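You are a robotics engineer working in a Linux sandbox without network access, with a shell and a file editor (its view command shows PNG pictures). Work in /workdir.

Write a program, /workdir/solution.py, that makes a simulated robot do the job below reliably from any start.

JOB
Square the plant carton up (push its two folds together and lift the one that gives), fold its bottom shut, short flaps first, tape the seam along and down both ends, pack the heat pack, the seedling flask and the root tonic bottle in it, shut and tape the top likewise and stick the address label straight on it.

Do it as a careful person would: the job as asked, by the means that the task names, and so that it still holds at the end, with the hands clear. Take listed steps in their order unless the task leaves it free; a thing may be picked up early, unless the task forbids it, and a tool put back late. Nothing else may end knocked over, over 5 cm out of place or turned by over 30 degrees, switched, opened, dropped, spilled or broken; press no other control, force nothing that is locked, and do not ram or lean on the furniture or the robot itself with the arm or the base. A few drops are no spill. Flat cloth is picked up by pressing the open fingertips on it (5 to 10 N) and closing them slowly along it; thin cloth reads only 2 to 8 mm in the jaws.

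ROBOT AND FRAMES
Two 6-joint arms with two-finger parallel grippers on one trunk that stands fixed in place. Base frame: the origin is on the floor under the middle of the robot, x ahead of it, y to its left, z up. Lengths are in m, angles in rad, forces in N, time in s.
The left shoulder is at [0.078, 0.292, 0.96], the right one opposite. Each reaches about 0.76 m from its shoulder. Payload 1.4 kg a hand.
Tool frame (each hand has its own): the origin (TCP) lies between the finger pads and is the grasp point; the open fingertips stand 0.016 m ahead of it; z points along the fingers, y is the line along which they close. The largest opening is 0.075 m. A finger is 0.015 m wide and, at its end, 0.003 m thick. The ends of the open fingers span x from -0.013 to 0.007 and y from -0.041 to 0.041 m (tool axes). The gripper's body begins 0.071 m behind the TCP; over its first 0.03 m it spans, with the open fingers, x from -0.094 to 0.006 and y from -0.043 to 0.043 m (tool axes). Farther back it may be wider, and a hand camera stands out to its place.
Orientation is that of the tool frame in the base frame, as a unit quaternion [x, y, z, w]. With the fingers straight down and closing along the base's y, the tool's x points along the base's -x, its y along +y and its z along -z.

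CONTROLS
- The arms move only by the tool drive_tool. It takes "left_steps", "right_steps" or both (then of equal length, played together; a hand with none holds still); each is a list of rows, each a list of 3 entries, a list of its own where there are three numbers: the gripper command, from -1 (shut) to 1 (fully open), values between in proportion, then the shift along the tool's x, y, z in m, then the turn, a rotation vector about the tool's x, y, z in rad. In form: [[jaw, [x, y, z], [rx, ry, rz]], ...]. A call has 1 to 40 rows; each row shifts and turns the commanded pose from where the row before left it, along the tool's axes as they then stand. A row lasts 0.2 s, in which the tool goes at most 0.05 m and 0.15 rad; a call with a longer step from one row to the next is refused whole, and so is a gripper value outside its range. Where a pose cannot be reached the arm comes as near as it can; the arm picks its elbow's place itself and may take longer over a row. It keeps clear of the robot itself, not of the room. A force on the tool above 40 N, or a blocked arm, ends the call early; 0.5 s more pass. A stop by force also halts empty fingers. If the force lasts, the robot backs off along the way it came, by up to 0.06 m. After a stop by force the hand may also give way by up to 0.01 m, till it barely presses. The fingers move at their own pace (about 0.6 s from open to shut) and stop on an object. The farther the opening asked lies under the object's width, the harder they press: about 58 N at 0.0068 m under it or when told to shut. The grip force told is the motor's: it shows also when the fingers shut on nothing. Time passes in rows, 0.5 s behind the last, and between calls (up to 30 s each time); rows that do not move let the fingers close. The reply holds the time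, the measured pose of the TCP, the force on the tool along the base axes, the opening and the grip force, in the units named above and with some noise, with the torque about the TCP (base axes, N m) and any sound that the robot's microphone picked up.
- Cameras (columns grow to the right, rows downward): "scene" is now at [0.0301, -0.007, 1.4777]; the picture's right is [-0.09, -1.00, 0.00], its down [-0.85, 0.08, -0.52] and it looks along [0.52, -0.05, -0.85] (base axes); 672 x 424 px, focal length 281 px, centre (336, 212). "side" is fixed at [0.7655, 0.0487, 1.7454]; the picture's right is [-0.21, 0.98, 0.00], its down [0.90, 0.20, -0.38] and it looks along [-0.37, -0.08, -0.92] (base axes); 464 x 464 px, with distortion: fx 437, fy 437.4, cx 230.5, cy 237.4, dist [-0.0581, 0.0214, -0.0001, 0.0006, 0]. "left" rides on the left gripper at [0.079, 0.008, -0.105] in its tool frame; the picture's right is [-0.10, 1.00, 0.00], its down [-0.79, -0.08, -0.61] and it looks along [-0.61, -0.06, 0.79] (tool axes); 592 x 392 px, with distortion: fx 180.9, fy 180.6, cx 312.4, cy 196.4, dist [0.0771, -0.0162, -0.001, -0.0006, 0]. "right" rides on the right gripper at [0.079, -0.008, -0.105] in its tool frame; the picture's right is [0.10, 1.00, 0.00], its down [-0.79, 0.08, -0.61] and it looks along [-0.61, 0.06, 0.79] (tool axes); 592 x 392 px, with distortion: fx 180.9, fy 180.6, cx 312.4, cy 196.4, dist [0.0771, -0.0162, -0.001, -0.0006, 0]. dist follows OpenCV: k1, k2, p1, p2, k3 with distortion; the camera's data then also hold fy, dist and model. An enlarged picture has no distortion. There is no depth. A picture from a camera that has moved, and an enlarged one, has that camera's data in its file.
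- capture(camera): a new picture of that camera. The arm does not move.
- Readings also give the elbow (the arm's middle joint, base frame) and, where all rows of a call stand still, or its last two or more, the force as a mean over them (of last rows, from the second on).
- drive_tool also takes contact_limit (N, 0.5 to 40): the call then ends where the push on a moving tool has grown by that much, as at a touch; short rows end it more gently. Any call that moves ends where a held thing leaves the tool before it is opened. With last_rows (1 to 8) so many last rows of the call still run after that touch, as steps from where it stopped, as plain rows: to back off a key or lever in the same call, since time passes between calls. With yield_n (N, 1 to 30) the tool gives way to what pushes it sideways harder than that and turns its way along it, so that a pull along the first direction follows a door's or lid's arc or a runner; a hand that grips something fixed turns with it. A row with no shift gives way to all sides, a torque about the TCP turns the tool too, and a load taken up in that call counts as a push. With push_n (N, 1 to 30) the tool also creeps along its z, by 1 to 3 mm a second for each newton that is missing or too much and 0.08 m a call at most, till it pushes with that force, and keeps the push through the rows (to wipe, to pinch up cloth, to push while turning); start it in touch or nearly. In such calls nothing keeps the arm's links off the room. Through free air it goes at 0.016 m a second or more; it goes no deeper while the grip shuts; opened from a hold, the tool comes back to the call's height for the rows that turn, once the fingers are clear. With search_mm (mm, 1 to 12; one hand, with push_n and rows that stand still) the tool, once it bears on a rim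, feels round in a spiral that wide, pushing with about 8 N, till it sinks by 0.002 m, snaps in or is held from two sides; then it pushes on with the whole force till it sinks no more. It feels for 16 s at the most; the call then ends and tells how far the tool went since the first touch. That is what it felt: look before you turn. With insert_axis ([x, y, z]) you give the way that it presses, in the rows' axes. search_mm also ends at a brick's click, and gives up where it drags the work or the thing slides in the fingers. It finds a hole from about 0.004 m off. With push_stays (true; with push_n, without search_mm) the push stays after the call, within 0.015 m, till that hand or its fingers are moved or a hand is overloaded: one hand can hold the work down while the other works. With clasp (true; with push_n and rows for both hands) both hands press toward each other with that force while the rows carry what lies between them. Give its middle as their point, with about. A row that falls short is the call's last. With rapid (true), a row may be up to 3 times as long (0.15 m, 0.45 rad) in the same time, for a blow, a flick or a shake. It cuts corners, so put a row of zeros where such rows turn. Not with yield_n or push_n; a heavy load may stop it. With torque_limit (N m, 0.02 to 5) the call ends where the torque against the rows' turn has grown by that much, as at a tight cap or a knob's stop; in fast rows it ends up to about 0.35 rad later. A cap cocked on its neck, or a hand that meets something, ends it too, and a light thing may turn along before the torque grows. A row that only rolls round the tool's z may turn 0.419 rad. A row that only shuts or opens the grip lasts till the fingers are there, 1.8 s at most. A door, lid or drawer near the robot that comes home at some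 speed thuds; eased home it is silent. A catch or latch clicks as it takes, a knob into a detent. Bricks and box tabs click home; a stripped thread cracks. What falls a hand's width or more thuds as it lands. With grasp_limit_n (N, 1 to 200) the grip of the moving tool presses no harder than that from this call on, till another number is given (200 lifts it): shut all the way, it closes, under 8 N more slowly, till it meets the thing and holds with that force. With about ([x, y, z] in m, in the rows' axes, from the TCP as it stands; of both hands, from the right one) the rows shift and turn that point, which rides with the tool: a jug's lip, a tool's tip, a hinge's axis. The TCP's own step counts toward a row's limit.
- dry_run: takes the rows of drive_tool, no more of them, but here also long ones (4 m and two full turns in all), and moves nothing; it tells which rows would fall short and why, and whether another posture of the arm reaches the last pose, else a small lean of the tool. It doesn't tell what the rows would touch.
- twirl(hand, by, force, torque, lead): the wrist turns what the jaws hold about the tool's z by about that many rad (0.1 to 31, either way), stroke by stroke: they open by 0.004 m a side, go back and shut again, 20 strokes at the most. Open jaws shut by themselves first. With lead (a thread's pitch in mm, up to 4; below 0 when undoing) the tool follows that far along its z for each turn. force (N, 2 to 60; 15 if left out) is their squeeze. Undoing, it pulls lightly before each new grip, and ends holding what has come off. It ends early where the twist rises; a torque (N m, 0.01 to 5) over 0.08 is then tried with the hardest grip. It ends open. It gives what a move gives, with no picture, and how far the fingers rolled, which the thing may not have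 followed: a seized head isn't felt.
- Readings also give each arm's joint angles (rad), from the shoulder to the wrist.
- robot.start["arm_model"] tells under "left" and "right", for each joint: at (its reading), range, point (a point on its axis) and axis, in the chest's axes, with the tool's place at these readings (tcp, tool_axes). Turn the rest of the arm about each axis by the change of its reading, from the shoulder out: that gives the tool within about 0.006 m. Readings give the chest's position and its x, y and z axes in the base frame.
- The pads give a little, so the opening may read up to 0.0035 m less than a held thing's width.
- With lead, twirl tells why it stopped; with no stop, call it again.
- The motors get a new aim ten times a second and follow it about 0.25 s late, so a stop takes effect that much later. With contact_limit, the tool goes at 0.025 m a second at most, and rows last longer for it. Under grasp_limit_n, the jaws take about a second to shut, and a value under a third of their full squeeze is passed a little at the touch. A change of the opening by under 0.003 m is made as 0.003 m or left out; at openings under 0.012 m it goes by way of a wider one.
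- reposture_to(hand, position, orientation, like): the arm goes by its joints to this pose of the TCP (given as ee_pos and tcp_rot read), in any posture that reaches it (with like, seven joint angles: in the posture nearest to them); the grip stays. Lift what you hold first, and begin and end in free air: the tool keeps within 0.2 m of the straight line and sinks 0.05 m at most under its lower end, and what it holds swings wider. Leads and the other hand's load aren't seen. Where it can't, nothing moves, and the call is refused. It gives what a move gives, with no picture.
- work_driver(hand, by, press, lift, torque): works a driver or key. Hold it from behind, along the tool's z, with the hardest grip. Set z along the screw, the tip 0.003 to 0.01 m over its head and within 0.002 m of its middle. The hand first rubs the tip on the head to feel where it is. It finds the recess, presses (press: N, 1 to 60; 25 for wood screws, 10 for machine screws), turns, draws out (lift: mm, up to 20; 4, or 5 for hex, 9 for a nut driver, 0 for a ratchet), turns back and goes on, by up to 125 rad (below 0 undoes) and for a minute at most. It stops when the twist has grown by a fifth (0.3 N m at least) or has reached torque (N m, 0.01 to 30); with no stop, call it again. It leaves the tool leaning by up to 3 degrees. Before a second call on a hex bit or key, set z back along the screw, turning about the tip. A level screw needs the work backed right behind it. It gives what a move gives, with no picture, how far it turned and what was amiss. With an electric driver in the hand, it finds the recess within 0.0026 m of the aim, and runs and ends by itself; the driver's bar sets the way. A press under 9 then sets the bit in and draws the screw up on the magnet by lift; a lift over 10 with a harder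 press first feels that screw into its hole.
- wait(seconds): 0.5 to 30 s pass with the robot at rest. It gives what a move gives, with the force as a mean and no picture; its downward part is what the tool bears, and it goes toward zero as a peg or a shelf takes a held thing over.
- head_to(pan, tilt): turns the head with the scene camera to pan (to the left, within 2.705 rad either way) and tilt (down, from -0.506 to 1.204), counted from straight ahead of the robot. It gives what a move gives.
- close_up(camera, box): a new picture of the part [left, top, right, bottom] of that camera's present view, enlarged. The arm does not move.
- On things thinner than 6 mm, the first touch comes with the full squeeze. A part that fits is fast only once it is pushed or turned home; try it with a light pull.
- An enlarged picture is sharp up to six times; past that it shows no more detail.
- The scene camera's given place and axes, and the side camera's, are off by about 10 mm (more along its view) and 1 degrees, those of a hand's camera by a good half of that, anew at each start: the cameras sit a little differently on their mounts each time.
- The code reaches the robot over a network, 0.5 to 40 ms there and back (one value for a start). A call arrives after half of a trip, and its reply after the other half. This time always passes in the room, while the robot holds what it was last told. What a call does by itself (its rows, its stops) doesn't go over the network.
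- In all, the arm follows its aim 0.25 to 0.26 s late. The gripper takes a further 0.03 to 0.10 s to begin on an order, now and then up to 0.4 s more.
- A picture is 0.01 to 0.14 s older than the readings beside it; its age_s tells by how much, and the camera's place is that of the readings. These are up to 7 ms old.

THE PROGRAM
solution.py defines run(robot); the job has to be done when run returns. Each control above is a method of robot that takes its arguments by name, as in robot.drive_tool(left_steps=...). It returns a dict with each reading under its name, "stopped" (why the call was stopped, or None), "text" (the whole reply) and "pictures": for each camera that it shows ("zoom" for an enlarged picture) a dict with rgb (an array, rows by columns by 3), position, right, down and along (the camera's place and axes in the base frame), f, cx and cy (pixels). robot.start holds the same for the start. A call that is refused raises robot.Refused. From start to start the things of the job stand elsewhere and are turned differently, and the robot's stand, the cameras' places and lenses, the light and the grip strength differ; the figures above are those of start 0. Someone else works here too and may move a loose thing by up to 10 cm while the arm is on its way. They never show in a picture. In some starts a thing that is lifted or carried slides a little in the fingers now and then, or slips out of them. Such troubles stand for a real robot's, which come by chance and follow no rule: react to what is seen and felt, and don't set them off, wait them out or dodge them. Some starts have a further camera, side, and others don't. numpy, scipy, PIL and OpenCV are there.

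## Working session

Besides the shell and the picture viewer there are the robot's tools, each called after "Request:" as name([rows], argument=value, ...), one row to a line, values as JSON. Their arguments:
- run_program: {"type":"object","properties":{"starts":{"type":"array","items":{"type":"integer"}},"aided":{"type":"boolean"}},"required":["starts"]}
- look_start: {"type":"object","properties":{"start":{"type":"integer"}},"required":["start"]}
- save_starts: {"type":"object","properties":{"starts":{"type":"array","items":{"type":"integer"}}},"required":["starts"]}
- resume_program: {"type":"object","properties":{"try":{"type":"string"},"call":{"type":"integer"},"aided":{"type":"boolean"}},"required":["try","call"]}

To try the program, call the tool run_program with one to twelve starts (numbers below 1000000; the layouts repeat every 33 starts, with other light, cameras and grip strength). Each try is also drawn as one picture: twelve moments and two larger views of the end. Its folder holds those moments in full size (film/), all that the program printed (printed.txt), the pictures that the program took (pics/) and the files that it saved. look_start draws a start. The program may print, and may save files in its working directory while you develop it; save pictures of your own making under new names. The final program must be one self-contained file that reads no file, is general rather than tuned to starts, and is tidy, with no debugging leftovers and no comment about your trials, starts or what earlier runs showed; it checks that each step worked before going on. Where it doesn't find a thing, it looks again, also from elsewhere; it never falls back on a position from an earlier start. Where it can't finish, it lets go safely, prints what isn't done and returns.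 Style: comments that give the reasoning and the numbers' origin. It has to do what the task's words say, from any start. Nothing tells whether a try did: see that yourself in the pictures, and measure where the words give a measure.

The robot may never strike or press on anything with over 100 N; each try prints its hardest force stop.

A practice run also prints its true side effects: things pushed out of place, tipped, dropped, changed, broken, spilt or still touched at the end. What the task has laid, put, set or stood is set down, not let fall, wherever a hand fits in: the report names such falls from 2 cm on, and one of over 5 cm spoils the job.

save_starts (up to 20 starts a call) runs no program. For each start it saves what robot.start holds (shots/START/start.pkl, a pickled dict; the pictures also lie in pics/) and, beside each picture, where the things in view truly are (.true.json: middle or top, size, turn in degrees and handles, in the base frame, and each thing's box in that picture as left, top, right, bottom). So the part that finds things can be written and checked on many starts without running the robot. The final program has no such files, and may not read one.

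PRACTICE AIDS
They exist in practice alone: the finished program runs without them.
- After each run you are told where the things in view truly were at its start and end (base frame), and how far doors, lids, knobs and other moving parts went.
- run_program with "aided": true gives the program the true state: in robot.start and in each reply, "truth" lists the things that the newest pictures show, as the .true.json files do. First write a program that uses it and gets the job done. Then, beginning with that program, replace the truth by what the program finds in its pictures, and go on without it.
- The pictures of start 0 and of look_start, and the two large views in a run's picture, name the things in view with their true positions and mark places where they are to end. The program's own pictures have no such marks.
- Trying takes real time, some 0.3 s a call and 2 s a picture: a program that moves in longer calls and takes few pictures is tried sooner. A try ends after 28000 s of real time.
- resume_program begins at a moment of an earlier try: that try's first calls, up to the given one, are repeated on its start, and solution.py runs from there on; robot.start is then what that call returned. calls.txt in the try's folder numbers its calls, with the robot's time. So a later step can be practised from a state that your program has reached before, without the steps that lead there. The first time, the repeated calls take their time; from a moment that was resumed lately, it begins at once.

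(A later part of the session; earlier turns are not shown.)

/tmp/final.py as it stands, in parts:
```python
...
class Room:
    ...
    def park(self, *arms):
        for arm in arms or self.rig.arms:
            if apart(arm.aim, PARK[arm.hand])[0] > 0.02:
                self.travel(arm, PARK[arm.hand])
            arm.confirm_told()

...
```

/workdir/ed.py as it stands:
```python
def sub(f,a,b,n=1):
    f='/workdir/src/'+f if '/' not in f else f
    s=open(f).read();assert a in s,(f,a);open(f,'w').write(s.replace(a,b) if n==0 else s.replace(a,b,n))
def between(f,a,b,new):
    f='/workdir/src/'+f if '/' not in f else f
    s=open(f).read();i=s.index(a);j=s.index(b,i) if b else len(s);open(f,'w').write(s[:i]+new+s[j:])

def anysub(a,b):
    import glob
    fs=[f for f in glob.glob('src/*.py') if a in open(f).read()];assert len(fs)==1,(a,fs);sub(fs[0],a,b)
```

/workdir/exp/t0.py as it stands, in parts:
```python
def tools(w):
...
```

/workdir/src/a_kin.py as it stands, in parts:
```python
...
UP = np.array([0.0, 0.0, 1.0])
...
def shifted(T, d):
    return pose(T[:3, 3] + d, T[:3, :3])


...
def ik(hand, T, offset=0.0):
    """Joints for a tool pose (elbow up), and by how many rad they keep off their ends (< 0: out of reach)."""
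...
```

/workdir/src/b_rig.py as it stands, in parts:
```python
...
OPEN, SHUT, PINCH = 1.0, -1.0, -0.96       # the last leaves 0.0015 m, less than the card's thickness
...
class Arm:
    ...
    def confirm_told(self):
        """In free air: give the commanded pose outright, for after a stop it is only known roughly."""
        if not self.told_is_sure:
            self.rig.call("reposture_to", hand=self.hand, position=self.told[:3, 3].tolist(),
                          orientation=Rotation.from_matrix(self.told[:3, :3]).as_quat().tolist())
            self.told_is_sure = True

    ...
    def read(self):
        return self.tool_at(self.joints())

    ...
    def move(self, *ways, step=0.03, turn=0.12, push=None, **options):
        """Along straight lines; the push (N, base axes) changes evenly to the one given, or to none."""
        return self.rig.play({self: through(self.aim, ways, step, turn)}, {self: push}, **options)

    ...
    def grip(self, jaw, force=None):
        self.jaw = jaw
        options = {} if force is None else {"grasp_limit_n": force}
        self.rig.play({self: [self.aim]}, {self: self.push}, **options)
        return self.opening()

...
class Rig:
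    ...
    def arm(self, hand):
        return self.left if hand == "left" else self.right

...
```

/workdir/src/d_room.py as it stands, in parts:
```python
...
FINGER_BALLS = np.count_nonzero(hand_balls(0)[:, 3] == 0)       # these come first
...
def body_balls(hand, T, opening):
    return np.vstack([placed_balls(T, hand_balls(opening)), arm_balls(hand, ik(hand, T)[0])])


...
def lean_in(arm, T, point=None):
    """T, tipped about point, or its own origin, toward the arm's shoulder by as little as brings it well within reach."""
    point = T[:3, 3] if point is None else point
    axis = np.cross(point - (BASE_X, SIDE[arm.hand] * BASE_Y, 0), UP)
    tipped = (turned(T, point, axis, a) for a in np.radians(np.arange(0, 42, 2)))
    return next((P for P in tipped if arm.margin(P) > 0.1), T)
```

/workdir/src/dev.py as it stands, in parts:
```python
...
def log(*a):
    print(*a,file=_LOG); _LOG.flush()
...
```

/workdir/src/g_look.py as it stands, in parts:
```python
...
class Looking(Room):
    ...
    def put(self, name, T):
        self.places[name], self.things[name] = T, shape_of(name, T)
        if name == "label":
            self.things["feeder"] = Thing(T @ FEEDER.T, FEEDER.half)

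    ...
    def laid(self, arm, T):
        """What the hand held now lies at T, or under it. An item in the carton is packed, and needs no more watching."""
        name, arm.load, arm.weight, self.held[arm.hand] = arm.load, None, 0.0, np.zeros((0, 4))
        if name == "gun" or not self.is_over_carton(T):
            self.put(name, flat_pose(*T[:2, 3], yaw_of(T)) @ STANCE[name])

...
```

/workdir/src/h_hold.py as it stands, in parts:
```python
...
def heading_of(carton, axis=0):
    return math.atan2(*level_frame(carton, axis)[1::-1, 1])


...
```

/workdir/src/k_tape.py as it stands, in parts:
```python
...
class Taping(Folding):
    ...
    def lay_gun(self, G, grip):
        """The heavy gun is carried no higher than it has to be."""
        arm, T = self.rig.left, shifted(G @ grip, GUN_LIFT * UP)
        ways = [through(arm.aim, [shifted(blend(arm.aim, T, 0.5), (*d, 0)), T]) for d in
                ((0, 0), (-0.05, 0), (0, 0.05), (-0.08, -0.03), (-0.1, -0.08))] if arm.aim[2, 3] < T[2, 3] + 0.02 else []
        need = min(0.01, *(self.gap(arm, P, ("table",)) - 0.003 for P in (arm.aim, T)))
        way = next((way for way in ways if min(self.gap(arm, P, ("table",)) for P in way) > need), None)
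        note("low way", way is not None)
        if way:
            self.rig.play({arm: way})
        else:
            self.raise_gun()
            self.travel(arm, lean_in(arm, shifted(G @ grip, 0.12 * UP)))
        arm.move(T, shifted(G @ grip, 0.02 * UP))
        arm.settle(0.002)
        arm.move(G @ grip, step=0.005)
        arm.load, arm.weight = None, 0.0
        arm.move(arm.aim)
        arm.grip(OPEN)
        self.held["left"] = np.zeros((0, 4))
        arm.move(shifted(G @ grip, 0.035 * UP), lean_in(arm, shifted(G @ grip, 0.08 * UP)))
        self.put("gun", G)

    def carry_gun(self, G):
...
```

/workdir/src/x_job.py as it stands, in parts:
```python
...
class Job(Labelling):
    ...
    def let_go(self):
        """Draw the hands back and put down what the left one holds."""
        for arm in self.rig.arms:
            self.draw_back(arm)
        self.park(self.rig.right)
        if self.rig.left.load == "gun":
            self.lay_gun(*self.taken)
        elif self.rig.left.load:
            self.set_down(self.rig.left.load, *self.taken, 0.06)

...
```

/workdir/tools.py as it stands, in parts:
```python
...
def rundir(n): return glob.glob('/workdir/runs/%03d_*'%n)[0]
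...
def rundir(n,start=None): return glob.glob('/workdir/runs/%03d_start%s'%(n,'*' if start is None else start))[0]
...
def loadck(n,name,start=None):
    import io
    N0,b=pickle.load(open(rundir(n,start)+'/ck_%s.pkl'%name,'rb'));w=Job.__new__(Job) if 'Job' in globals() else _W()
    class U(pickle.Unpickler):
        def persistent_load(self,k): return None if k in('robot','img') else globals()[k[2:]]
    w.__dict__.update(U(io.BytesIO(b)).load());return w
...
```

Request:
resume_program(try="runs/128_start216", call=773)

```text
start 216: the program ran to its end; ended at 1534 s after 135 calls; force stops 0; side effects: none; picture: runs/131_start216/film.png
truly, at the start (base frame, m): heat pack middle [0.587, 0.308, 0.751], turned -7.0 degrees; plant carton inside top [0.426, 0.137, 0.818], turned -100.0 degrees; seedling flask middle [0.386, 0.306, 0.779], turned 151.0 degrees; root tonic bottle middle [0.68, 0.108, 0.781], turned -26.0 degrees; address label middle [0.424, -0.217, 0.815], turned -93.0 degrees; plant carton back bottom flap middle [0.355, -0.002, 0.751], turned to 0.0 degrees (shut 90.0, open 0.0); plant carton left bottom flap middle [0.392, 0.179, 0.748], turned to 0.0 degrees (shut 90.0, open 0.0); plant carton front bottom flap middle [0.382, 0.146, 0.742], turned to 0.0 degrees (shut 90.0, open 0.0); plant carton back wall middle [0.447, -0.019, 0.751], turned to 178.0 degrees (shut 90.0, open 0.0); plant carton left wall middle [0.481, 0.163, 0.748], turned to 2.0 degrees (shut 90.0, open 0.0); label feeder middle [0.45, -0.219, 0.777], turned -93.0 degrees; plant carton back top flap middle [0.539, -0.036, 0.751], turned to 0.0 degrees (shut 90.0, open 0.0); green tape gun middle [0.499, 0.428, 0.769], turned -2.0 degrees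; plant carton left top flap middle [0.569, 0.147, 0.748], turned to 0.0 degrees (shut 90.0, open 0.0); plant carton front top flap middle [0.567, 0.111, 0.742], turned to 0.0 degrees (shut 90.0, open 0.0)
truly, at the end (base frame, m): plant carton middle [0.498, 0.093, 0.797], turned -36.0 degrees; heat pack middle [0.558, 0.438, 0.751], turned 17.0 degrees; plant carton inside top [0.453, 0.031, 0.748], turned -36.0 degrees; seedling flask middle [0.339, 0.44, 0.779], turned -180.0 degrees; root tonic bottle middle [0.44, 0.44, 0.781], turned 12.0 degrees; address label middle [0.424, -0.217, 0.815], turned -93.0 degrees; green tape gun middle [0.264, 0.677, 0.769], turned -20.0 degrees; pot deck middle [0.518, -0.545, 0.754], turned -2.0 degrees; parts block middle [0.408, -0.77, 0.748], turned -90.0 degrees; label feeder middle [0.45, -0.219, 0.777], turned -93.0 degrees
truly, parts that move: plant carton back bottom flap turns from 90 (shut) to 0 (open) degrees: 0 at the start, 0 to 90.4 on the way, 90.3 at the end; plant carton left bottom flap turns from 90 (shut) to 0 (open) degrees: 0 at the start, 0 to 91.4 on the way, 90.7 at the end; plant carton front bottom flap turns from 90 (shut) to 0 (open) degrees: 0 at the start, 0 to 90.4 on the way, 90.4 at the end; plant carton back wall turns from 90 (shut) to 0 (open) degrees: 178 at the start, 88.3 to 178 on the way, 88.4 at the end; plant carton left wall turns from 90 (shut) to 0 (open) degrees: 2 at the start, 2 to 91.6 on the way, 91.6 at the end; plant carton back top flap turns from 90 (shut) to 0 (open) degrees: 0 at the start, 0 to 3.2 on the way, 0.5 at the end; plant carton left top flap turns from 90 (shut) to 0 (open) degrees: 0 at the start, -0.1 to 0.6 on the way, 0.6 at the end; plant carton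 front top flap turns from 90 (shut) to 0 (open) degrees: 0 at the start, -1 to 1.8 on the way, 1.3 at the end
```

```bash
cd /workdir && W=150 ./lv 131 | tail -50
```

```text
===== 7 shut and tape the bottom cpu 0
[778] last look gun 0.6629213483146067 0.005838340466402347
[779] close in [-0.0012 -0.0009  0.0005]
[782] pick gun 0.0218 0.022
[786] carton False [0.4351 0.0358 0.871 ] 89.63661067714797 [32212] fill 0.987 off 0.0012
[796] shut [ 0.047   0.0061 -0.0031]
[798] held [ 0.046   0.0026 -0.0041]
  !! call 799 drive_tool stopped in row 40 (left hand): the arm was blocked; the commanded pose is now the measured one []
  !! call 801 drive_tool stopped in row 26 (left hand): the arm was blocked; the commanded pose is now the measured one []
[804] grip [ 0.0006  0.     -0.005 ] roller [-0.0004 -0.     -0.0018] share 0.37
[822] rips near end 6
[823] grip [ 0.001   0.     -0.0068] roller [-0.0007 -0.     -0.003 ] share 0.39
[832] rips top 7
[833] grip [ 0.001   0.     -0.0056] roller [-0.0009 -0.      0.0015] share 0.40
[852] rips far end 3
[855] low way False
[865] carton False [0.437  0.0408 0.871 ] 89.63661067714797 [47230] fill 0.965 off 0.0084
===== 8 tip it on end cpu 21
[870] with room -0.0005937693659378435 0.0014062306340621566 None
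[873] carton False [0.4358 0.042  0.871 ] 89.63661067714797 [47712] fill 0.980 off 0.0019
[883] squeeze 0.007556782636024079
[888] carton False [ 0.5075 -0.0006  0.8535] 90.0 [38089, 38027, 34445] fill 0.955 off 0.0091
===== 9 stand it upright cpu 25
[895] carton False [ 0.5069 -0.0006  0.8535] 90.0 [30648] fill 0.954 off 0.0006
[896] at flap [-0.0008 -0.0002  0.0008]
[897] pinch 0.07 0.0026 58.0
[903] carton False [0.4425 0.0263 0.7973] 90.0 [39187] fill 0.948 off 0.0213
```

```bash
cd /workdir && cat src/l_pack.py | sed -n 1,257p
```

```text
# -------------------------------------------------------------------- packing
# Hand and camera together are 0.2 m long, and the carton 0.22 m. To reach its floor with the heat pack, the hand
# goes in lengthwise. Flask and bottle are tall enough for the camera to stay outside, over a long flap; they stand
# at mid-length, where the short flaps pass them by as they are creased.

ITEM_GRIP = 12          # N
PACKING_HEADING = rad(-37)      # of the carton's length: straight away from the left shoulder


def item_grip(name, slope, back, depth):
    """In the item's frame: the fingertips this far back from its middle and under its top."""
    return tip_pose(vec(-back, 0, HALF[name][2] - depth), pointing(0, rad(slope), math.pi), TIP_MIDDLE)


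def width_at(name, grip):
    """The item's width in this grip: the bottle is narrower at its cap."""
    return 0.023 if name == "bottle" and grip is PACKING[name][0] else 2 * HALF[name][1]


def side_grip(slope, roll):
    """For a fallen flask or bottle: astride its middle, the fingers leaning toward its foot by slope."""
    return tip_pose(vec(0.009, 0, -0.004), pointing(0, rad(slope), rad(roll)), TIP_MIDDLE)


def pushed(I, spot, d):
    """Where the heat pack comes to lie when this spot of it is pushed along d; its corners, 0.05 m out, take the friction."""
    for _ in range(8):
        lever = np.cross(UP, I[:3, :3] @ spot)
        turn = lever @ d / 8 / (0.05 ** 2 + lever @ lever)
        I = pose(I[:3, 3] + d / 8 - turn * lever, rot(UP, turn) @ I[:3, :3])
    return I


# For each item: the grip, and the item's place in a frame on the carton's floor.
PACKING = {"heat pack": (item_grip("heat pack", 72, 0.025, 0.015), pose((0.058, -0.02, 0.018), rot(EX, rad(-8)))),
           "flask": (item_grip("flask", 93, 0, 0.016), pose((-0.002, 0.038, 0.040), rot(UP, rad(-90)))),
           "bottle": (item_grip("bottle", 90, 0, 0.013), pose((-0.014, -0.04, 0.043), rot(UP, rad(90))))}


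class Packing(Taping):
    """The left hand puts the items in from above; those that stand too far off for that are fetched nearer first."""

    def floor(self):
        return shifted(level_frame(self.carton, 1), (TABLE + BOARD - self.carton.T[2, 3]) * UP)

    def room_at(self, arm, T, *skip):
        """The room at T and on the way up from it. The fingers alone may come close to the table."""
        if arm.margin(T) < 0.04:
            return -1.0
        body = self.balls(arm, T)[len(self.held[arm.hand]) + FINGER_BALLS:]
        return min((body[:, 2] - body[:, 3]).min() - TABLE,
                   *(self.gap(arm, P, ("table", "arm", *skip), MAX_OPENING) for P in (T, self.above(arm, T, 0.03), self.above(arm, T, 0.06))))

    def above(self, arm, T, height):
        return lean_in(arm, shifted(T, height * UP))

    def plan_take(self, name, grips, skews=(0,)):
        """The room, the tool's pose and the grip for taking this item; of equal ones, the first grip."""
        arm, I, best = self.rig.left, self.things[name].T, (-1.0, None, None)
        turns = np.arange(0, 360, 12) if self.things[name].is_round else np.add.outer(skews, (0, 180)).ravel()
        for grip in grips:
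            for turn in np.radians(turns):
                T = I @ pose(R=rot(UP, turn)) @ grip
                P = lean_in(arm, T)
                tilt = apart(P, T)[1]
                if tilt < rad(7):
                    best = max(best, (min(self.room_at(arm, P), 0.008) + 0.001 * min(arm.margin(P), 0.5) - 0.01 * tilt, P, grip), key=lambda b: b[0])
            if best[0] > 0.008:
                break
        return best

    def take(self, name, T, grip):
        arm, held = self.rig.left, inv(self.places[name]) @ T
        arm.jaw, arm.push_at = OPEN, TIP_MIDDLE
        height = 0.16 if name == "flask" else 0.08      # in the hand's shadow its cap is as grey as the table
        T = self.reach_for(name, arm, lambda: (self.above(arm, self.places[name] @ held, height), self.places[name] @ held))
        arm.move(self.above(arm, T, 0.03))
        self.close_in(arm, name, T)
        self.pick_up(arm, name, grip, width_at(name, grip), ITEM_GRIP)
        self.held["left"] = placed_balls(inv(grip), shape_of(name, pose()).shell())
        arm.move(self.above(arm, T, 0.03), self.above(arm, T, 0.06), step=0.015)

    def set_down(self, name, I, grip, height, shove=np.zeros(3)):
        """Lower the item from this height to its place I, shove it on, let go of it with little play, and rise again.

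        If the hand is held up on its way down, it tries a little to the item's side that faces the robot.
        """
        arm = self.rig.left
        for aside in (0, 0.008, 0.008):
            I = shifted(I, -aside * unit(vec(I[0, 3] - BASE_X, I[1, 3] - BASE_Y, 0)))
            way = [lean_in(arm, shifted(I @ grip, h * UP), I[:3, 3] + h * UP) for h in np.linspace(height, 0, 7)]
            self.travel(arm, way[0])
            arm.move(way[1])
            arm.settle(0.002)
            if DEBUG: DEBUG("over")
            arm.move(*way[2:], step=0.012)
            note("down", name, arm.read()[:3, 3] - arm.aim[:3, 3])
            if arm.read()[2, 3] - arm.aim[2, 3] < 0.013:
                break
            arm.move(*way[-2::-1], step=0.02)
        else:
            raise Mishap("the %s does not get down to its place" % name)
        arm.settle(0.002, 2)
        arm.move_by(shove - 0.002 * UP, step=0.004)
        if DEBUG: DEBUG("in")
        if arm.opening() < 0.01:
            raise Mishap("the %s has slipped from the jaws" % name)
        self.laid(arm, I)
        arm.grip(jaw_for(arm.opening() + 0.011))
        if arm.is_squeezing():
            arm.grip(jaw_for(arm.opening() + 0.008))
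        arm.move(*way[-2::-1], step=0.02)

    def free_spot(self, name, grip, stored, stances):
        """The room and the item's pose at a spot far to the left, where this grip can set it down in one of these stances.

        It must be possible to take it again from there, and those that are stored too.
        """
        arm, best = self.rig.left, (-1.0, None, -1.0)
        others = [t for other, t in self.things.items() if other != name]
        hands = [self.balls(arm, self.plan_take(other, [PACKING[other][0]])[1], MAX_OPENING) for other in stored]
        middles = [np.array([(*t.T[:3, 3], t.half[1] + 0.005)]) for t in others if t.is_round]
        for y in self.bench_edge - np.arange(0.035, 0.2, 0.02):
            for x, stance in product(np.arange(self.table_edge + 0.04, 0.6, 0.02), stances):
                F, worth = flat_pose(x, y, math.atan2(y - BASE_Y, x - BASE_X)), 0.1 * y - 0.02 * abs(x - (0.55 if name == "heat pack" else 0.3))
                I, item = F @ stance, shape_of(name, F @ stance)
                again = I @ side_grip(45, 0) if has_fallen(I) else F @ STANCE[name] @ PACKING[name][0]
                room = min(0.015, arm.margin(again) / 8 + 0.005, arm.margin(I @ grip) / 8)
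                if room > 0 and room + worth > best[0]:
                    room = min(room, clearance(item.shell(), others) - 0.005, *map(item.gap, hands + middles))
                if room > -0.01 and room + worth > best[0]:
                    room = min(room, *(self.room_at(arm, lean_in(arm, T), name) for T in (I @ grip, again)))
                    best = max(best, (room + worth, I, room), key=lambda b: b[0])
        note("spot", name, best[1] is not None and best[1][:2, 3], best[2])
        return best[2], best[1]

    def plan_fetch(self, name):
        """The room, the tool's pose, the grip, and the stances in which the item may be set down."""
        if has_fallen(self.places[name]):
            return (-1.0,) if name == "heat pack" else self.plan_righting(name)
        grips = [item_grip(name, slope, back, depth) for slope in (70, 60, 50, 42, 35, 28) for back, depth in
                 (((0, 0.03), (0, 0.042)) if self.things[name].is_round else ((0.02, 0.016), (0, 0.016), (-0.02, 0.016)))]
        return (*self.plan_take(name, grips, (0, -12, 12)), [STANCE[name]])

    def plan_righting(self, name):
        """Fingers that come from its lid's side can stand it up. If it lies wrong for that, it is first turned round."""
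        upright = [pose(R=rot(UP, a)) @ STANCE[name] for a in np.radians((0, 40, -40, 65, -65, 90, -90))]
        round_about = [pose(R=rot(UP, a)) @ FALLEN[name] for a in np.radians((180, 150, -150, 120, -120))]
        best = (-1.0,)
        for slopes, stances in (((45, 35, 55, 28), upright), ((0, 20, -20, -40, -55), round_about)):
            for grip in (side_grip(slope, roll) for slope in slopes for roll in (0, 180)):
                T = self.places[name] @ grip
                if (room := self.room_at(self.rig.left, T)) > max(best[0], 0):
                    best = max(best, (min(room, self.free_spot(name, grip, [], stances)[0]), T, grip, stances), key=lambda b: b[0])
                if best[0] > 0.005:
                    return best
        return best

    def pushing_pose(self, point, d):
        """An arm, and the pose from which its shut fingertips can push this point of the heat pack along d."""
        item, fingers = self.things["heat pack"], hand_balls(0.0)
        for arm in self.rig.arms:
            bearing = math.atan2(point[1] - SIDE[arm.hand] * BASE_Y, point[0] - BASE_X)
            for slope, roll in ((s, r) for s in (60, 50, 42, 36, 31, 27) for r in (180, 135, -135, 105, -105)):
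                T = tip_pose(point - 0.003 * UP, pointing(bearing, rad(slope), rad(roll)))
                back = next((b for b in np.arange(0.01, 0.06, 0.004) if item.gap(placed_balls(shifted(T, -b * unit(d)), fingers)) > 0.005), 1.0)
                T, stroke = shifted(T, -back * unit(d)), d + 0.008 * unit(d)
                way = [shifted(T, s) for s in (0.03 * UP, *np.linspace(0 * d, stroke, 4))]
                skips = [("arm", "heat pack")] * 2 + [("arm", "heat pack", "carton")] * 3      # the flat carton is pushed along
                if min(map(arm.margin, way)) > 0.06 and min(self.gap(arm, P, skip, 0.0) for P, skip in zip(way, skips)) > 0.004:
                    return arm, T, stroke
        return None

    def heat_pack_strokes(self):
        """The spots on it and the strokes that would help, the best first."""
        I, (a, b, c) = self.places["heat pack"], HALF["heat pack"]
        others = [t for name, t in self.things.items() if name not in ("heat pack", "carton")]
        if has_fallen(I):       # from standing on its edge it tips over at a push high up
            return sorted(((vec(u, 0.02 * I[2, 1], s * c), -0.03 * s * I[:3, 2]) for s in (-1, 1) for u in (0, -0.02, 0.02)),
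                          key=lambda stroke: -min(0.03, clearance(shape_of("heat pack", shifted(I, 1.5 * stroke[1])).shell(), others)))

        def cost(I):
            x, y = I[:2, 3] - (BASE_X, BASE_Y)
            crowded = max(0, 0.035 - clearance(shape_of("heat pack", I).shell(), others))
            return math.hypot(x, y) + 0.1 * math.sin(yaw_of(I) - math.atan2(y, x)) ** 2 + 3 * crowded

        spots = [(vec(u, s * b, 0), -s * EY) for s in (-1, 1) for u in (-0.034, -0.024, -0.012, 0, 0.012, 0.024, 0.034)]
        spots += [(vec(s * a, u, 0), -s * EX) for s in (-1, 1) for u in (-0.016, 0, 0.016)]
        strokes = [(spot, length * I[:3, :3] @ rot(UP, rad(slant)) @ inward)
                   for spot, inward in spots for slant in (-35, 0, 35) for length in (0.03, 0.05, 0.07)]
        gains = [cost(I) - cost(pushed(I, *stroke)) for stroke in strokes]
        # Near a corner the fingertips often slip off, so such a stroke counts half.
        ranked = sorted(zip(gains, strokes), key=lambda s: -s[0] * (0.5 if np.linalg.norm(s[1][0]) > math.hypot(0.03, b) else 1))
        return [stroke for gain, stroke in ranked if gain > 0.005]

    def nudge_heat_pack(self):
        """Where it lies too far off and crosswise for the jaws, push it nearer and round. Returns whether there was a way."""
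        I = self.places["heat pack"]
        for spot, d in self.heat_pack_strokes():
            if plan := self.pushing_pose(apply(I, spot), d):
                break
        else:
            return False
        arm, T, stroke = plan
        note("nudge", arm.hand, I[:2, 3], math.degrees(yaw_of(I)), spot, d, math.degrees(yaw_of(pushed(I, spot, d))))
        arm.jaw, arm.push_at, held = SHUT, TIP_MIDDLE, inv(I) @ T
        T = self.reach_for("heat pack", arm, lambda: (self.above(arm, self.places["heat pack"] @ held, 0.07), self.places["heat pack"] @ held))
        arm.move(shifted(T, 0.025 * UP))
        arm.settle(0.002)
        arm.move(T, step=0.008)
        arm.settle(0.002, 2)
        if DEBUG: DEBUG("nudge")
        arm.move_by(stroke, step=0.006, push=0.5 * unit(d))
        if DEBUG: DEBUG("nudged")
        self.put("heat pack", pushed(self.places["heat pack"], spot, d))
        arm.move(self.above(arm, shifted(arm.aim, -0.006 * unit(d)), 0.04), step=0.012)
        return True

    def in_the_way(self, edge):
        """The items that do not stand to the left of edge, or not so that the packing grip can take them."""
        return [name for name in ITEMS if name in self.places and
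                (has_fallen(self.places[name]) or self.things[name].points()[:, 1].min() < edge
                 or self.plan_take(name, [PACKING[name][0]])[0] < 0.004)]

    def clear_table(self, edge):
        for _ in range(16):
            plans = {name: self.plan_fetch(name) for name in self.in_the_way(edge)}
            stored = [name for name in ITEMS if name in self.places and name not in plans]
            if not plans:
                return True
            name = max(plans, key=lambda name: round(plans[name][0], 3) + 0.001 * self.places[name][1, 3])
            note("fetch", name, plans[name][0])
            if plans[name][0] > 0.002:
                _, T, grip, stances = plans[name]
                I = self.free_spot(name, grip, stored, stances)[1]
                if I is None:
                    break
                self.take(name, T, grip)
                self.set_down(name, I, grip, 0.06)
            elif not ("heat pack" in plans and self.nudge_heat_pack()):
                break
            self.look_round()
        return False

    def pack(self, name):
        grip, place = PACKING[name]
        self.bring_carton(PACKING_SPOT, PACKING_HEADING, 0.025, rad(10))
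        self.open_short_flaps()
        self.clear_table(0.0)
        room, T, _ = self.plan_take(name, [grip])
        if room < -0.004 or has_fallen(self.places[name]):
            raise Mishap("the hand finds no room at the %s" % name)
        self.take(name, T, grip)
        shove = 0.014 * (name == "heat pack") * self.floor()[:3, 0]       # against the far wall, to leave the bottle room
        self.set_down(name, self.floor() @ place, grip, 0.21, shove)
```

```bash
cd /workdir && cat > /tmp/e.py <<'EOF'
exec(open('/workdir/ed.py').read())
sub('k_tape.py','''        arm.load, arm.weight = None, 0.0
        arm.move(arm.aim)
        arm.grip(OPEN)
        self.held["left"] = np.zeros((0, 4))
        arm.move(shifted(G @ grip, 0.035 * UP), lean_in(arm, shifted(G @ grip, 0.08 * UP)))
        self.put("gun", G)
''','''        self.laid(arm, G)
        arm.move(arm.aim)
        arm.grip(OPEN)
        arm.move(shifted(G @ grip, 0.035 * UP), lean_in(arm, shifted(G @ grip, 0.08 * UP)))
''')
sub('x_job.py','''        self.park(self.rig.right)
        if self.rig.left.load == "gun":''','''        self.park(self.rig.right)
        if self.rig.left.load:
            self.rig.left.confirm_told()
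        if self.rig.left.load == "gun":''')
EOF
python3 /tmp/e.py; grep -n "STANCE" src/f_things.py; ./md 128 207 3 17 ""
```

```text
14:STANCE = {"gun": pose(0.029 * UP), "label": pose(0.075 * UP), **{name: pose(HALF[name][2] * UP) for name in ITEMS}}
140:    fits = [max((fit(parts, STANCE[name], place) for parts in looks), key=lambda fit: fit[1])
141:            for place, _ in likely_places(view, maps, PARTS[name], STANCE[name], region, np.radians(YAWS[name]), 3)]
resume try runs/128_start207 call 293
```

Request:
resume_program(try="runs/128_start207", call=293)

```text
start 207: the program ran to its end; ended at 1522 s after 590 calls; force stops 0; side effects: mo gun is still touched; picture: runs/132_start207/film.png
truly, at the start (base frame, m): heat pack middle [0.669, 0.316, 0.751], turned 94.0 degrees; plant carton inside top [0.473, 0.146, 0.818], turned -100.0 degrees; seedling flask middle [0.428, 0.324, 0.779], turned -92.0 degrees; root tonic bottle middle [0.517, 0.32, 0.781], turned -118.0 degrees; address label middle [0.461, -0.188, 0.815], turned -124.0 degrees; plant carton back bottom flap middle [0.403, 0.007, 0.751], turned to 0.0 degrees (shut 90.0, open 0.0); plant carton left bottom flap middle [0.44, 0.188, 0.748], turned to 0.0 degrees (shut 90.0, open 0.0); plant carton back wall middle [0.495, -0.01, 0.751], turned to 178.0 degrees (shut 90.0, open 0.0); plant carton front bottom flap middle [0.43, 0.154, 0.742], turned to 0.0 degrees (shut 90.0, open 0.0); green tape gun middle [0.52, 0.478, 0.769], turned -2.0 degrees; label feeder middle [0.482, -0.202, 0.777], turned -124.0 degrees; plant carton left wall middle [0.529, 0.172, 0.748], turned to 2.0 degrees (shut 90.0, open 0.0); plant carton back top flap middle [0.587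, -0.027, 0.751], turned to 0.0 degrees (shut 90.0, open 0.0); plant carton left top flap middle [0.617, 0.155, 0.748], turned to 0.0 degrees (shut 90.0, open 0.0); plant carton front top flap middle [0.614, 0.12, 0.742], turned to 0.0 degrees (shut 90.0, open 0.0)
truly, at the end (base frame, m): plant carton middle [0.404, 0.079, 0.871], turned -139.0 degrees; heat pack middle [0.56, 0.48, 0.751], turned -159.0 degrees; seedling flask middle [0.344, 0.486, 0.779], turned -57.0 degrees; root tonic bottle middle [0.423, 0.484, 0.781], turned -92.0 degrees; address label middle [0.461, -0.188, 0.815], turned -124.0 degrees; green tape gun middle [0.25, -0.088, 0.995], turned 55.0 degrees; plant carton back bottom flap middle [0.486, -0.013, 0.95], turned to 53.3 degrees (shut 90.0, open 0.0); plant carton front bottom flap middle [0.424, 0.056, 0.95], turned to 53.3 degrees (shut 90.0, open 0.0); plant carton left bottom flap middle [0.512, 0.069, 0.923], turned to 90.7 degrees (shut 90.0, open 0.0); plant carton right bottom flap middle [0.399, -0.026, 0.923], turned to 90.4 degrees (shut 90.0, open 0.0); plant carton left wall middle [0.54, 0.094, 0.871], turned to 90.8 degrees (shut 90.0, open 0.0); plant carton back wall middle [0.506, -0.036, 0.871], turned to 89.2 degrees (shut 90.0, open 0.0); plant carton right wall middle [0.371, -0.052, 0.871], turned to 90.8 degrees (shut 90.0, open 0.0); plant carton left top flap middle [0.54, 0.094, 0.782], turned to 0.0 degrees (shut 90.0, open 0.0); plant carton back top flap middle [0.506, -0.036, 0.778], turned to 1.3 degrees (shut 90.0, open 0.0); plant carton front top flap middle [0.405, 0.079, 0.778], turned to 0.2 degrees (shut 90.0, open 0.0)
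truly, parts that move: plant carton back bottom flap turns from 90 (shut) to 0 (open) degrees: 0 at the start, -21.1 to 90.4 on the way, 53.3 at the end; plant carton left bottom flap turns from 90 (shut) to 0 (open) degrees: 0 at the start, 0 to 155.2 on the way, 90.7 at the end; plant carton back wall turns from 90 (shut) to 0 (open) degrees: 178 at the start, 45 to 178 on the way, 89.2 at the end; plant carton front bottom flap turns from 90 (shut) to 0 (open) degrees: 0 at the start, -0.2 to 90.4 on the way, 53.3 at the end; plant carton left wall turns from 90 (shut) to 0 (open) degrees: 2 at the start, 2 to 135 on the way, 90.8 at the end; plant carton back top flap turns from 90 (shut) to 0 (open) degrees: 0 at the start, 0 to 2.7 on the way, 1.3 at the end; plant carton left top flap turns from 90 (shut) to 0 (open) degrees: 0 at the start, 0 to 0 on the way, 0 at the end; plant carton front top flap turns from 90 (shut) to 0 (open) degrees: 0 at the start, -2.5 to 3.6 on the way, 0.2 at the end
EXC <run_path>.Mishap: an arm was held back short of its aim
```

```bash
cd /workdir && ./dg 132 '*' 300
```

```text
start207: 
   S7  !! call 429 drive_tool None ['left hand out of reach, approached as f++++ | [435] MISHAP an arm was held back short of its aim |  !! call 488 drive_tool None ['left hand out of reach, approached as f | [491] MISHAP an arm was held back short of its aim |  !! call 566 drive_tool None ['left ha
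```

```bash
cd /workdir && grep -v "\] see \|pinch . \|CKPT\|\] carry" runs/132_start207/log.txt | awk -F'[][]' '{ if ($2+0>0) n=$2+0; if (n>=385 && n<=440) print }' | cut -c1-230; ./rc 132 207 410 436 left | cut -c1-170
```

```text
[392] carton False [0.432  0.0358 0.871 ] 87.91947489231214 [32682] fill 0.967 off 0.0064
===== 7 shut and tape the bottom cpu 22
[403] last look gun 0.6853932584269663 0.0018421124317021102
[404] close in [0.0008 0.0002 0.0012]
[407] pick gun 0.0218 0.022
[411] carton False [0.432  0.0358 0.871 ] 87.91947489231214 [32805] fill 0.981 off 0.0000
[422] shut [0.0497 0.0032 0.0006]
[424] held [ 0.0508  0.0018 -0.0015]
[427] grip [-0.0006  0.     -0.01  ] roller [ 0.001  -0.      0.0022] share 0.42
  !! call 429 drive_tool None ['left hand out of reach, approached as far as the arm can: row 1 (row 1: the arm would meet the other arm; short by 0.013 m and 0.035 rad)']
  !! call 430 drive_tool None ['left hand out of reach, approached as far as the arm can: row 1 (row 1: the arm would meet the other arm; short by 0.02 m and 0.052 rad)']
  !! call 431 drive_tool None ['left hand out of reach, approached as far as the arm can: row 2 (row 2: the arm would meet the other arm; short by 0.004 m and 0.0 rad)']
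  !! call 432 drive_tool None ['left hand out of reach, approached as far as the arm can: row 1 (row 1: the arm would meet the other arm; short by 0.014 m and 0.0 rad)']
  !! call 433 drive_tool None ['left hand out of reach, approached as far as the arm can: row 1 (row 1: the arm would meet the other arm; short by 0.024 m and 0.0 rad)']
[435] MISHAP an arm was held back short of its aim
[436] mishap l tip [ 0.2954 -0.0441  0.8711] m-a [ 0. -0.  0.] a0.1 F [ 0.4  2.  -6.5] op 0.0218
[436] mishap r tip [0.4737 0.062  1.0319] m-a [-0. -1.  3.] a1.2 F [-11.3  -3.3  -3.7] op 0.0749
410 drive_ - aim [0.185 0.727 0.885] told [0.197 0.737 0.907] read [0.19  0.73  0.883] q [-1.38  0.73  1.21  1.18  1.57  1.49] F [ 0. -0. -6.] op 0.022 
411 close_ - aim [0.185 0.727 0.885] told [0.197 0.737 0.907] read [0.19  0.73  0.883] q [-1.38  0.73  1.21  1.18  1.57  1.49] F [ 0. -0. -6.] op 0.022 
412 drive_ - aim [0.185 0.727 0.885] told [0.197 0.737 0.907] read [0.19  0.73  0.884] q [-1.38  0.73  1.21  1.18  1.57  1.49] F [ 0.  1. -6.] op 0.022 
413 drive_ - aim [0.185 0.727 0.885] told [0.197 0.737 0.907] read [0.19  0.73  0.884] q [-1.38  0.73  1.21  1.18  1.57  1.49] F [-0.  1. -7.] op 0.022 
414 drive_ - aim [0.185 0.727 0.885] told [0.197 0.737 0.907] read [0.19  0.73  0.884] q [-1.38  0.73  1.21  1.18  1.57  1.49] F [ 1.  2. -5.] op 0.022 
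415 drive_ - aim [0.185 0.727 0.885] told [0.197 0.737 0.907] read [0.19  0.73  0.884] q [-1.38  0.73  1.21  1.18  1.57  1.49] F [ 0.  1. -6.] op 0.022 
416 drive_ - aim [0.185 0.727 0.885] told [0.197 0.737 0.907] read [0.19  0.73  0.884] q [-1.38  0.73  1.21  1.18  1.57  1.49] F [ 0. -0. -6.] op 0.022 
417 drive_ - aim [0.185 0.727 0.885] told [0.197 0.737 0.907] read [0.19  0.731 0.884] q [-1.38  0.73  1.21  1.18  1.57  1.49] F [-0.  1. -7.] op 0.022 
418 drive_ - aim [0.185 0.727 0.885] told [0.197 0.737 0.907] read [0.19  0.73  0.884] q [-1.38  0.73  1.21  1.18  1.57  1.49] F [ 1.  1. -6.] op 0.022 
419 drive_ - aim [0.185 0.727 0.885] told [0.197 0.737 0.907] read [0.19  0.731 0.884] q [-1.38  0.73  1.21  1.18  1.57  1.49] F [ 1.  1. -6.] op 0.022 
420 drive_ - aim [0.185 0.727 0.885] told [0.197 0.737 0.907] read [0.19  0.731 0.884] q [-1.38  0.73  1.21  1.18  1.57  1.49] F [ 1.  1. -7.] op 0.022 
421 drive_ - aim [0.185 0.727 0.885] told [0.197 0.737 0.907] read [0.19  0.731 0.884] q [-1.38  0.73  1.21  1.18  1.57  1.49] F [ 0.  0. -6.] op 0.022 
422 wait - aim [0.185 0.727 0.885] told [0.197 0.737 0.907] read [0.19  0.731 0.885] q [-1.38  0.73  1.21  1.18  1.57  1.49] F [ 1.  1. -6.] op 0.022 
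423 drive_ - aim [0.185 0.727 0.885] told [0.197 0.737 0.907] read [0.19  0.731 0.885] q [-1.38  0.73  1.21  1.18  1.57  1.49] F [ 1.  1. -6.] op 0.022 
424 drive_ - aim [0.185 0.727 0.885] told [0.197 0.737 0.907] read [0.19  0.731 0.885] q [-1.38  0.73  1.21  1.18  1.57  1.49] F [ 1.  1. -6.] op 0.022 
425 drive_ 40 aim [ 0.262 -0.08   1.066] told [0.197 0.737 0.907] read [0.326 0.17  1.266] q [ 0.7  -0.73  1.99  0.22  2.11  0.33] F [ 3.  1. -2.] op 0.022 
426 drive_ 23 aim [ 0.262 -0.08   1.066] told [0.32  0.176 1.303] read [ 0.255 -0.086  1.065] q [ 1.18 -0.2   2.47 -0.71  1.75 -0.09] F [-2.  0. -1.] op 0.022 
427 captur - aim [ 0.262 -0.08   1.066] told [ 0.258 -0.087  1.105] read [ 0.255 -0.086  1.065] q [ 1.18 -0.2   2.47 -0.71  1.75 -0.09] F [-2.  0. -1.] op 0.022 
428 drive_ 1 aim [ 0.268 -0.088  1.066] told [ 0.258 -0.087  1.105] read [ 0.26  -0.094  1.064] q [ 1.18 -0.17  2.41 -0.64  1.75 -0.08] F [-2.  4. -8.] op 0.022 
429 drive_ 1 aim [ 0.268 -0.088  1.066] told [ 0.265 -0.097  1.108] read [ 0.261 -0.095  1.067] q [ 1.18 -0.17  2.4  -0.64  1.75 -0.08] F [-1.  1. -6.] op 0.022 
430 drive_ 1 aim [ 0.268 -0.088  1.066] told [ 0.265 -0.096  1.116] read [ 0.262 -0.095  1.067] q [ 1.18 -0.17  2.4  -0.64  1.75 -0.08] F [-2.  2. -6.] op 0.022 
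431 drive_ 13 aim [ 0.227 -0.055  1.18 ] told [ 0.265 -0.096  1.116] read [ 0.25  -0.1    1.067] q [ 1.22 -0.17  2.38 -0.6   1.79 -0.08] F [ 0.  1. -7.] op 0.022 
432 drive_ 11 aim [ 0.227 -0.055  1.18 ] told [ 0.252 -0.103  1.118] read [ 0.25  -0.1    1.067] q [ 1.22 -0.17  2.38 -0.6   1.79 -0.08] F [ 2.  1. -7.] op 0.022 
433 drive_ 10 aim [ 0.227 -0.055  1.18 ] told [ 0.252 -0.103  1.118] read [ 0.25  -0.1    1.068] q [ 1.22 -0.17  2.38 -0.6   1.79 -0.08] F [-0.  2. -7.] op 0.022 
434 drive_ - aim [ 0.256 -0.094  1.06 ] told [ 0.252 -0.103  1.119] read [ 0.25  -0.1    1.068] q [ 1.22 -0.17  2.38 -0.6   1.79 -0.08] F [ 0.  2. -7.] op 0.022 
435 drive_ - aim [ 0.256 -0.094  1.06 ] told [ 0.252 -0.103  1.119] read [ 0.251 -0.1    1.068] q [ 1.22 -0.17  2.38 -0.6   1.79 -0.08] F [ 0.  2. -6.] op 0.022 
436 close_ - aim [ 0.256 -0.094  1.06 ] told [ 0.252 -0.103  1.119] read [ 0.251 -0.1    1.068] q [ 1.22 -0.17  2.38 -0.6   1.79 -0.08] F [ 0.  2. -6.] op 0.022 
```

```bash
cd /workdir && cat src/d_room.py; cat > /tmp/t.py <<'EOF'
exec(open('/workdir/tools.py').read())
for n,st in [(128,s) for s in (200,202,212,218,220,226,227,230)]+[(131,216),(132,207)]:
    R=rundir(n,st);rec=pickle.load(open(R+'/rec.pkl','rb'))
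    w=loadck(n if n!=131 else 128,'7',st)
    g=[int(l.split(']')[0][1:]) for l in open(R+'/log.txt') if '] grip' in l][0]
    best=(9,)
    for r in rec:
        if g<=r['n']<g+(25 if n!=132 else 5):
            a=body_balls('left',r['told']['left'],0.022);b=body_balls('right',r['told']['right'],0.075)
            D=np.linalg.norm(a[:,None,:3]-b[None,:,:3],axis=2)-a[:,None,3]-b[None,:,3]
            i,k=np.unravel_index(D.argmin(),D.shape)
            if D.min()<best[0]: best=(D.min(),r['n']-g,i,k,a[i],b[k],ik('right',r['told']['right'])[0])
    print(st,w.carton.T[:2,3],'%.0f'%math.degrees(heading_of(w.carton)),'%.3f'%best[0],*best[1:])
print(len(a),FINGER_BALLS)
EOF
python3 /tmp/t.py
```

```text
# ----------------------------------------------------------------- clearance
# The gripper's outline was measured in enlarged pictures. Each finger is a wedge, straight along the
# tool's +x side, where the camera stands out on its stalk.

FINGER = ((0.016, -0.003, 0.008, 0.003), (0.005, -0.014, 0.009, 0.004), (-0.006, -0.025, 0.010, 0.006),
          (-0.023, -0.043, 0.010, 0.015), (-0.040, -0.062, 0.010, 0.025), (-0.052, -0.090, 0.010, 0.028),
          (-0.066, -0.090, 0.010, 0.030))  # z, from x, to x, thickness


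def hand_balls(opening):
    """Balls (x, y, z, radius) in the tool frame that stand for the gripper."""
    balls = [(x, s * (opening / 2 + y), z, 0.0) for z, x0, x1, thick in FINGER for s in (-1, 1) for y in (0, thick)
             for x in np.linspace(x0, x1, 2 + int((x1 - x0) / 0.03))]
    balls += [(x, y, -0.077, 0.010) for x in (-0.085, -0.057, -0.028, 0.0) for y in (-0.035, -0.012, 0.012, 0.035)]
    balls += [(-0.044, 0, z, 0.031) for z in (-0.10, -0.125)] + [(-0.08, 0, -0.098, 0.014)]
    balls += [(x, 0, -0.122, 0.008) for x in (-0.005, 0.012, 0.029, 0.046, 0.063)] + [(0.087, 0, -0.117, 0.021)]
    return np.array(balls)


FINGER_BALLS = np.count_nonzero(hand_balls(0)[:, 3] == 0)       # these come first


def arm_balls(hand, q):
    """Balls that stand for the wrist's motors and the two links."""
    _, (_, shoulder, elbow, pitch, wrist, _), axes = chain(hand, q)
    balls = [(*wrist, 0.042), (*pitch, 0.045)] + [(*(wrist + 0.04 * axes[4]), 0.04)]
    balls += [(*(pitch + (elbow - pitch) * s), 0.045) for s in np.arange(1, 6) / 5]
    return np.array(balls + [(*(elbow + (shoulder - elbow) * s), 0.05) for s in (0.25, 0.5, 0.75)])


def placed_balls(T, balls):
    return np.column_stack([apply(T, balls[:, :3]), balls[:, 3]])


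def body_balls(hand, T, opening):
    return np.vstack([placed_balls(T, hand_balls(opening)), arm_balls(hand, ik(hand, T)[0])])


def balls_gap(a, b):
    return (np.linalg.norm(a[:, None, :3] - b[:, :3], axis=2) - a[:, 3:] - b[:, 3]).min()


class Thing:
    """A box, or a cylinder along z, about the pose T."""

    def __init__(self, T, half, is_round=False):
        self.T, self.half, self.is_round = T, np.asarray(half, float), is_round

    def gap(self, balls):
        p = np.abs((balls[:, :3] - self.T[:3, 3]) @ self.T[:3, :3])
        if self.is_round:
            p = np.column_stack([np.hypot(p[:, 0], p[:, 1]) - self.half[0], p[:, 2] - self.half[2]])
        else:
            p = p - self.half
        return (np.linalg.norm(np.maximum(p, 0), axis=1) + np.minimum(p.max(1), 0) - balls[:, 3]).min()

    def points(self, levels=(1, -1), fineness=1):
        """Points round it, at these shares of its half height."""
        if self.is_round:
            ring = [(math.cos(a), math.sin(a)) for a in np.arange(20) * math.pi / 10]
        else:
            s = np.linspace(-1, 1, fineness + 1)
            ring = [(a, b) for a in s for b in s if 1 in (abs(a), abs(b))]
        return apply(self.T, np.array([(a, b, z) for z in levels for a, b in ring]) * self.half)

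    def shell(self, levels=(1, 0, -1), fineness=4):
        """The same as balls."""
        return np.pad(self.points(levels, fineness), ((0, 0), (0, 1)))


# The robot's own platform, head pole and arm columns, fitted to what dry_run refuses.
OWN_BODY = [Thing(pose((0.0, 0.0, 0.75)), (0.16, 0.48, 0.10)), Thing(pose((0.0, 0.0, 1.1)), (0.045, 0.045, 0.5), True)]
OWN_COLUMNS = [Thing(pose((BASE_X, s * BASE_Y, 0.9)), (0.045, 0.045, 0.13), True) for s in (1, -1)]


def own_gap(balls):
    return min(clearance(balls, OWN_BODY), clearance(balls[:-4], OWN_COLUMNS))      # the last balls are the upper arm


def clearance(balls, things):
    return min((t.gap(balls) for t in things), default=1.0)


def tip_pose(point, R, at=(0.002, 0.0, TIP)):
    """The tool pose with axes R whose point at (the shut fingertips, unless given) lies at point."""
    return pose(point - R @ np.asarray(at, float), R)


def pointing(heading, slope, roll):
    """Tool axes with the fingers toward heading and down by slope; at roll 0 the camera is on top."""
    return rot(UP, heading) @ rot(EY, slope) @ frame(EX, -EY) @ rot(UP, roll)


def lean_in(arm, T, point=None):
    """T, tipped about point, or its own origin, toward the arm's shoulder by as little as brings it well within reach."""
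    point = T[:3, 3] if point is None else point
    axis = np.cross(point - (BASE_X, SIDE[arm.hand] * BASE_Y, 0), UP)
    tipped = (turned(T, point, axis, a) for a in np.radians(np.arange(0, 42, 2)))
    return next((P for P in tipped if arm.margin(P) > 0.1), T)
200 [0.4301 0.0289] 31 0.055 3 3 127 [ 0.2448 -0.103   1.1184  0.    ] [ 0.2979 -0.1875  1.1194  0.045 ] [ 0.4418  0.8358  1.3319  0.6758  0.9038 -0.8228]
202 [0.4353 0.0264] 30 0.045 2 2 127 [ 0.2534 -0.1098  1.1128  0.    ] [ 0.2981 -0.1879  1.1193  0.045 ] [ 0.4399  0.8361  1.3331  0.6324  0.9348 -0.9243]
212 [0.4301 0.0339] 32 0.028 3 3 127 [ 0.2608 -0.1218  1.1164  0.    ] [ 0.2885 -0.1888  1.1281  0.045 ] [ 0.453   0.7874  1.393   0.5878  0.9079 -0.8511]
218 [0.4308 0.0283] 31 0.034 2 2 127 [ 0.2614 -0.1199  1.1036  0.    ] [ 0.2904 -0.1896  1.1262  0.045 ] [ 0.4467  0.7954  1.3923  0.5815  0.9048 -0.8536]
220 [0.4289 0.0307] 32 0.042 3 1 127 [ 0.2535 -0.1112  1.115   0.    ] [ 0.3015 -0.1839  1.1149  0.045 ] [ 0.4482  0.8622  1.2892  0.7092  0.9339 -0.9393]
226 [0.4504 0.0258] 31 0.046 0 2 127 [ 0.2698 -0.1086  1.1009  0.    ] [ 0.3116 -0.1896  1.108   0.045 ] [ 0.4134  0.9008  1.2325  0.7452  0.9637 -0.9105]
227 [0.4314 0.0245] 32 0.045 2 0 127 [ 0.246  -0.1162  1.1085  0.    ] [ 0.2987 -0.188   1.1186  0.045 ] [ 0.4387  0.839   1.3331  0.731   0.8923 -0.9283]
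230 [0.4365 0.0307] 31 0.039 2 2 127 [ 0.2603 -0.1083  1.1148  0.    ] [ 0.2964 -0.1838  1.1193  0.045 ] [ 0.4569  0.8373  1.3258  0.598   0.88   -0.8148]
216 [0.4339 0.0358] 35 0.036 2 3 127 [ 0.2663 -0.1101  1.1204  0.    ] [ 0.3065 -0.1803  1.1107  0.045 ] [ 0.4521  0.8936  1.214   0.7115  0.9792 -0.9454]
207 [0.432  0.0358] 33 0.024 2 2 127 [ 0.2622 -0.1184  1.1118  0.    ] [ 0.2965 -0.1775  1.1176  0.045 ] [ 0.478   0.8518  1.2873  0.6326  0.881  -0.9633]
132 96
```

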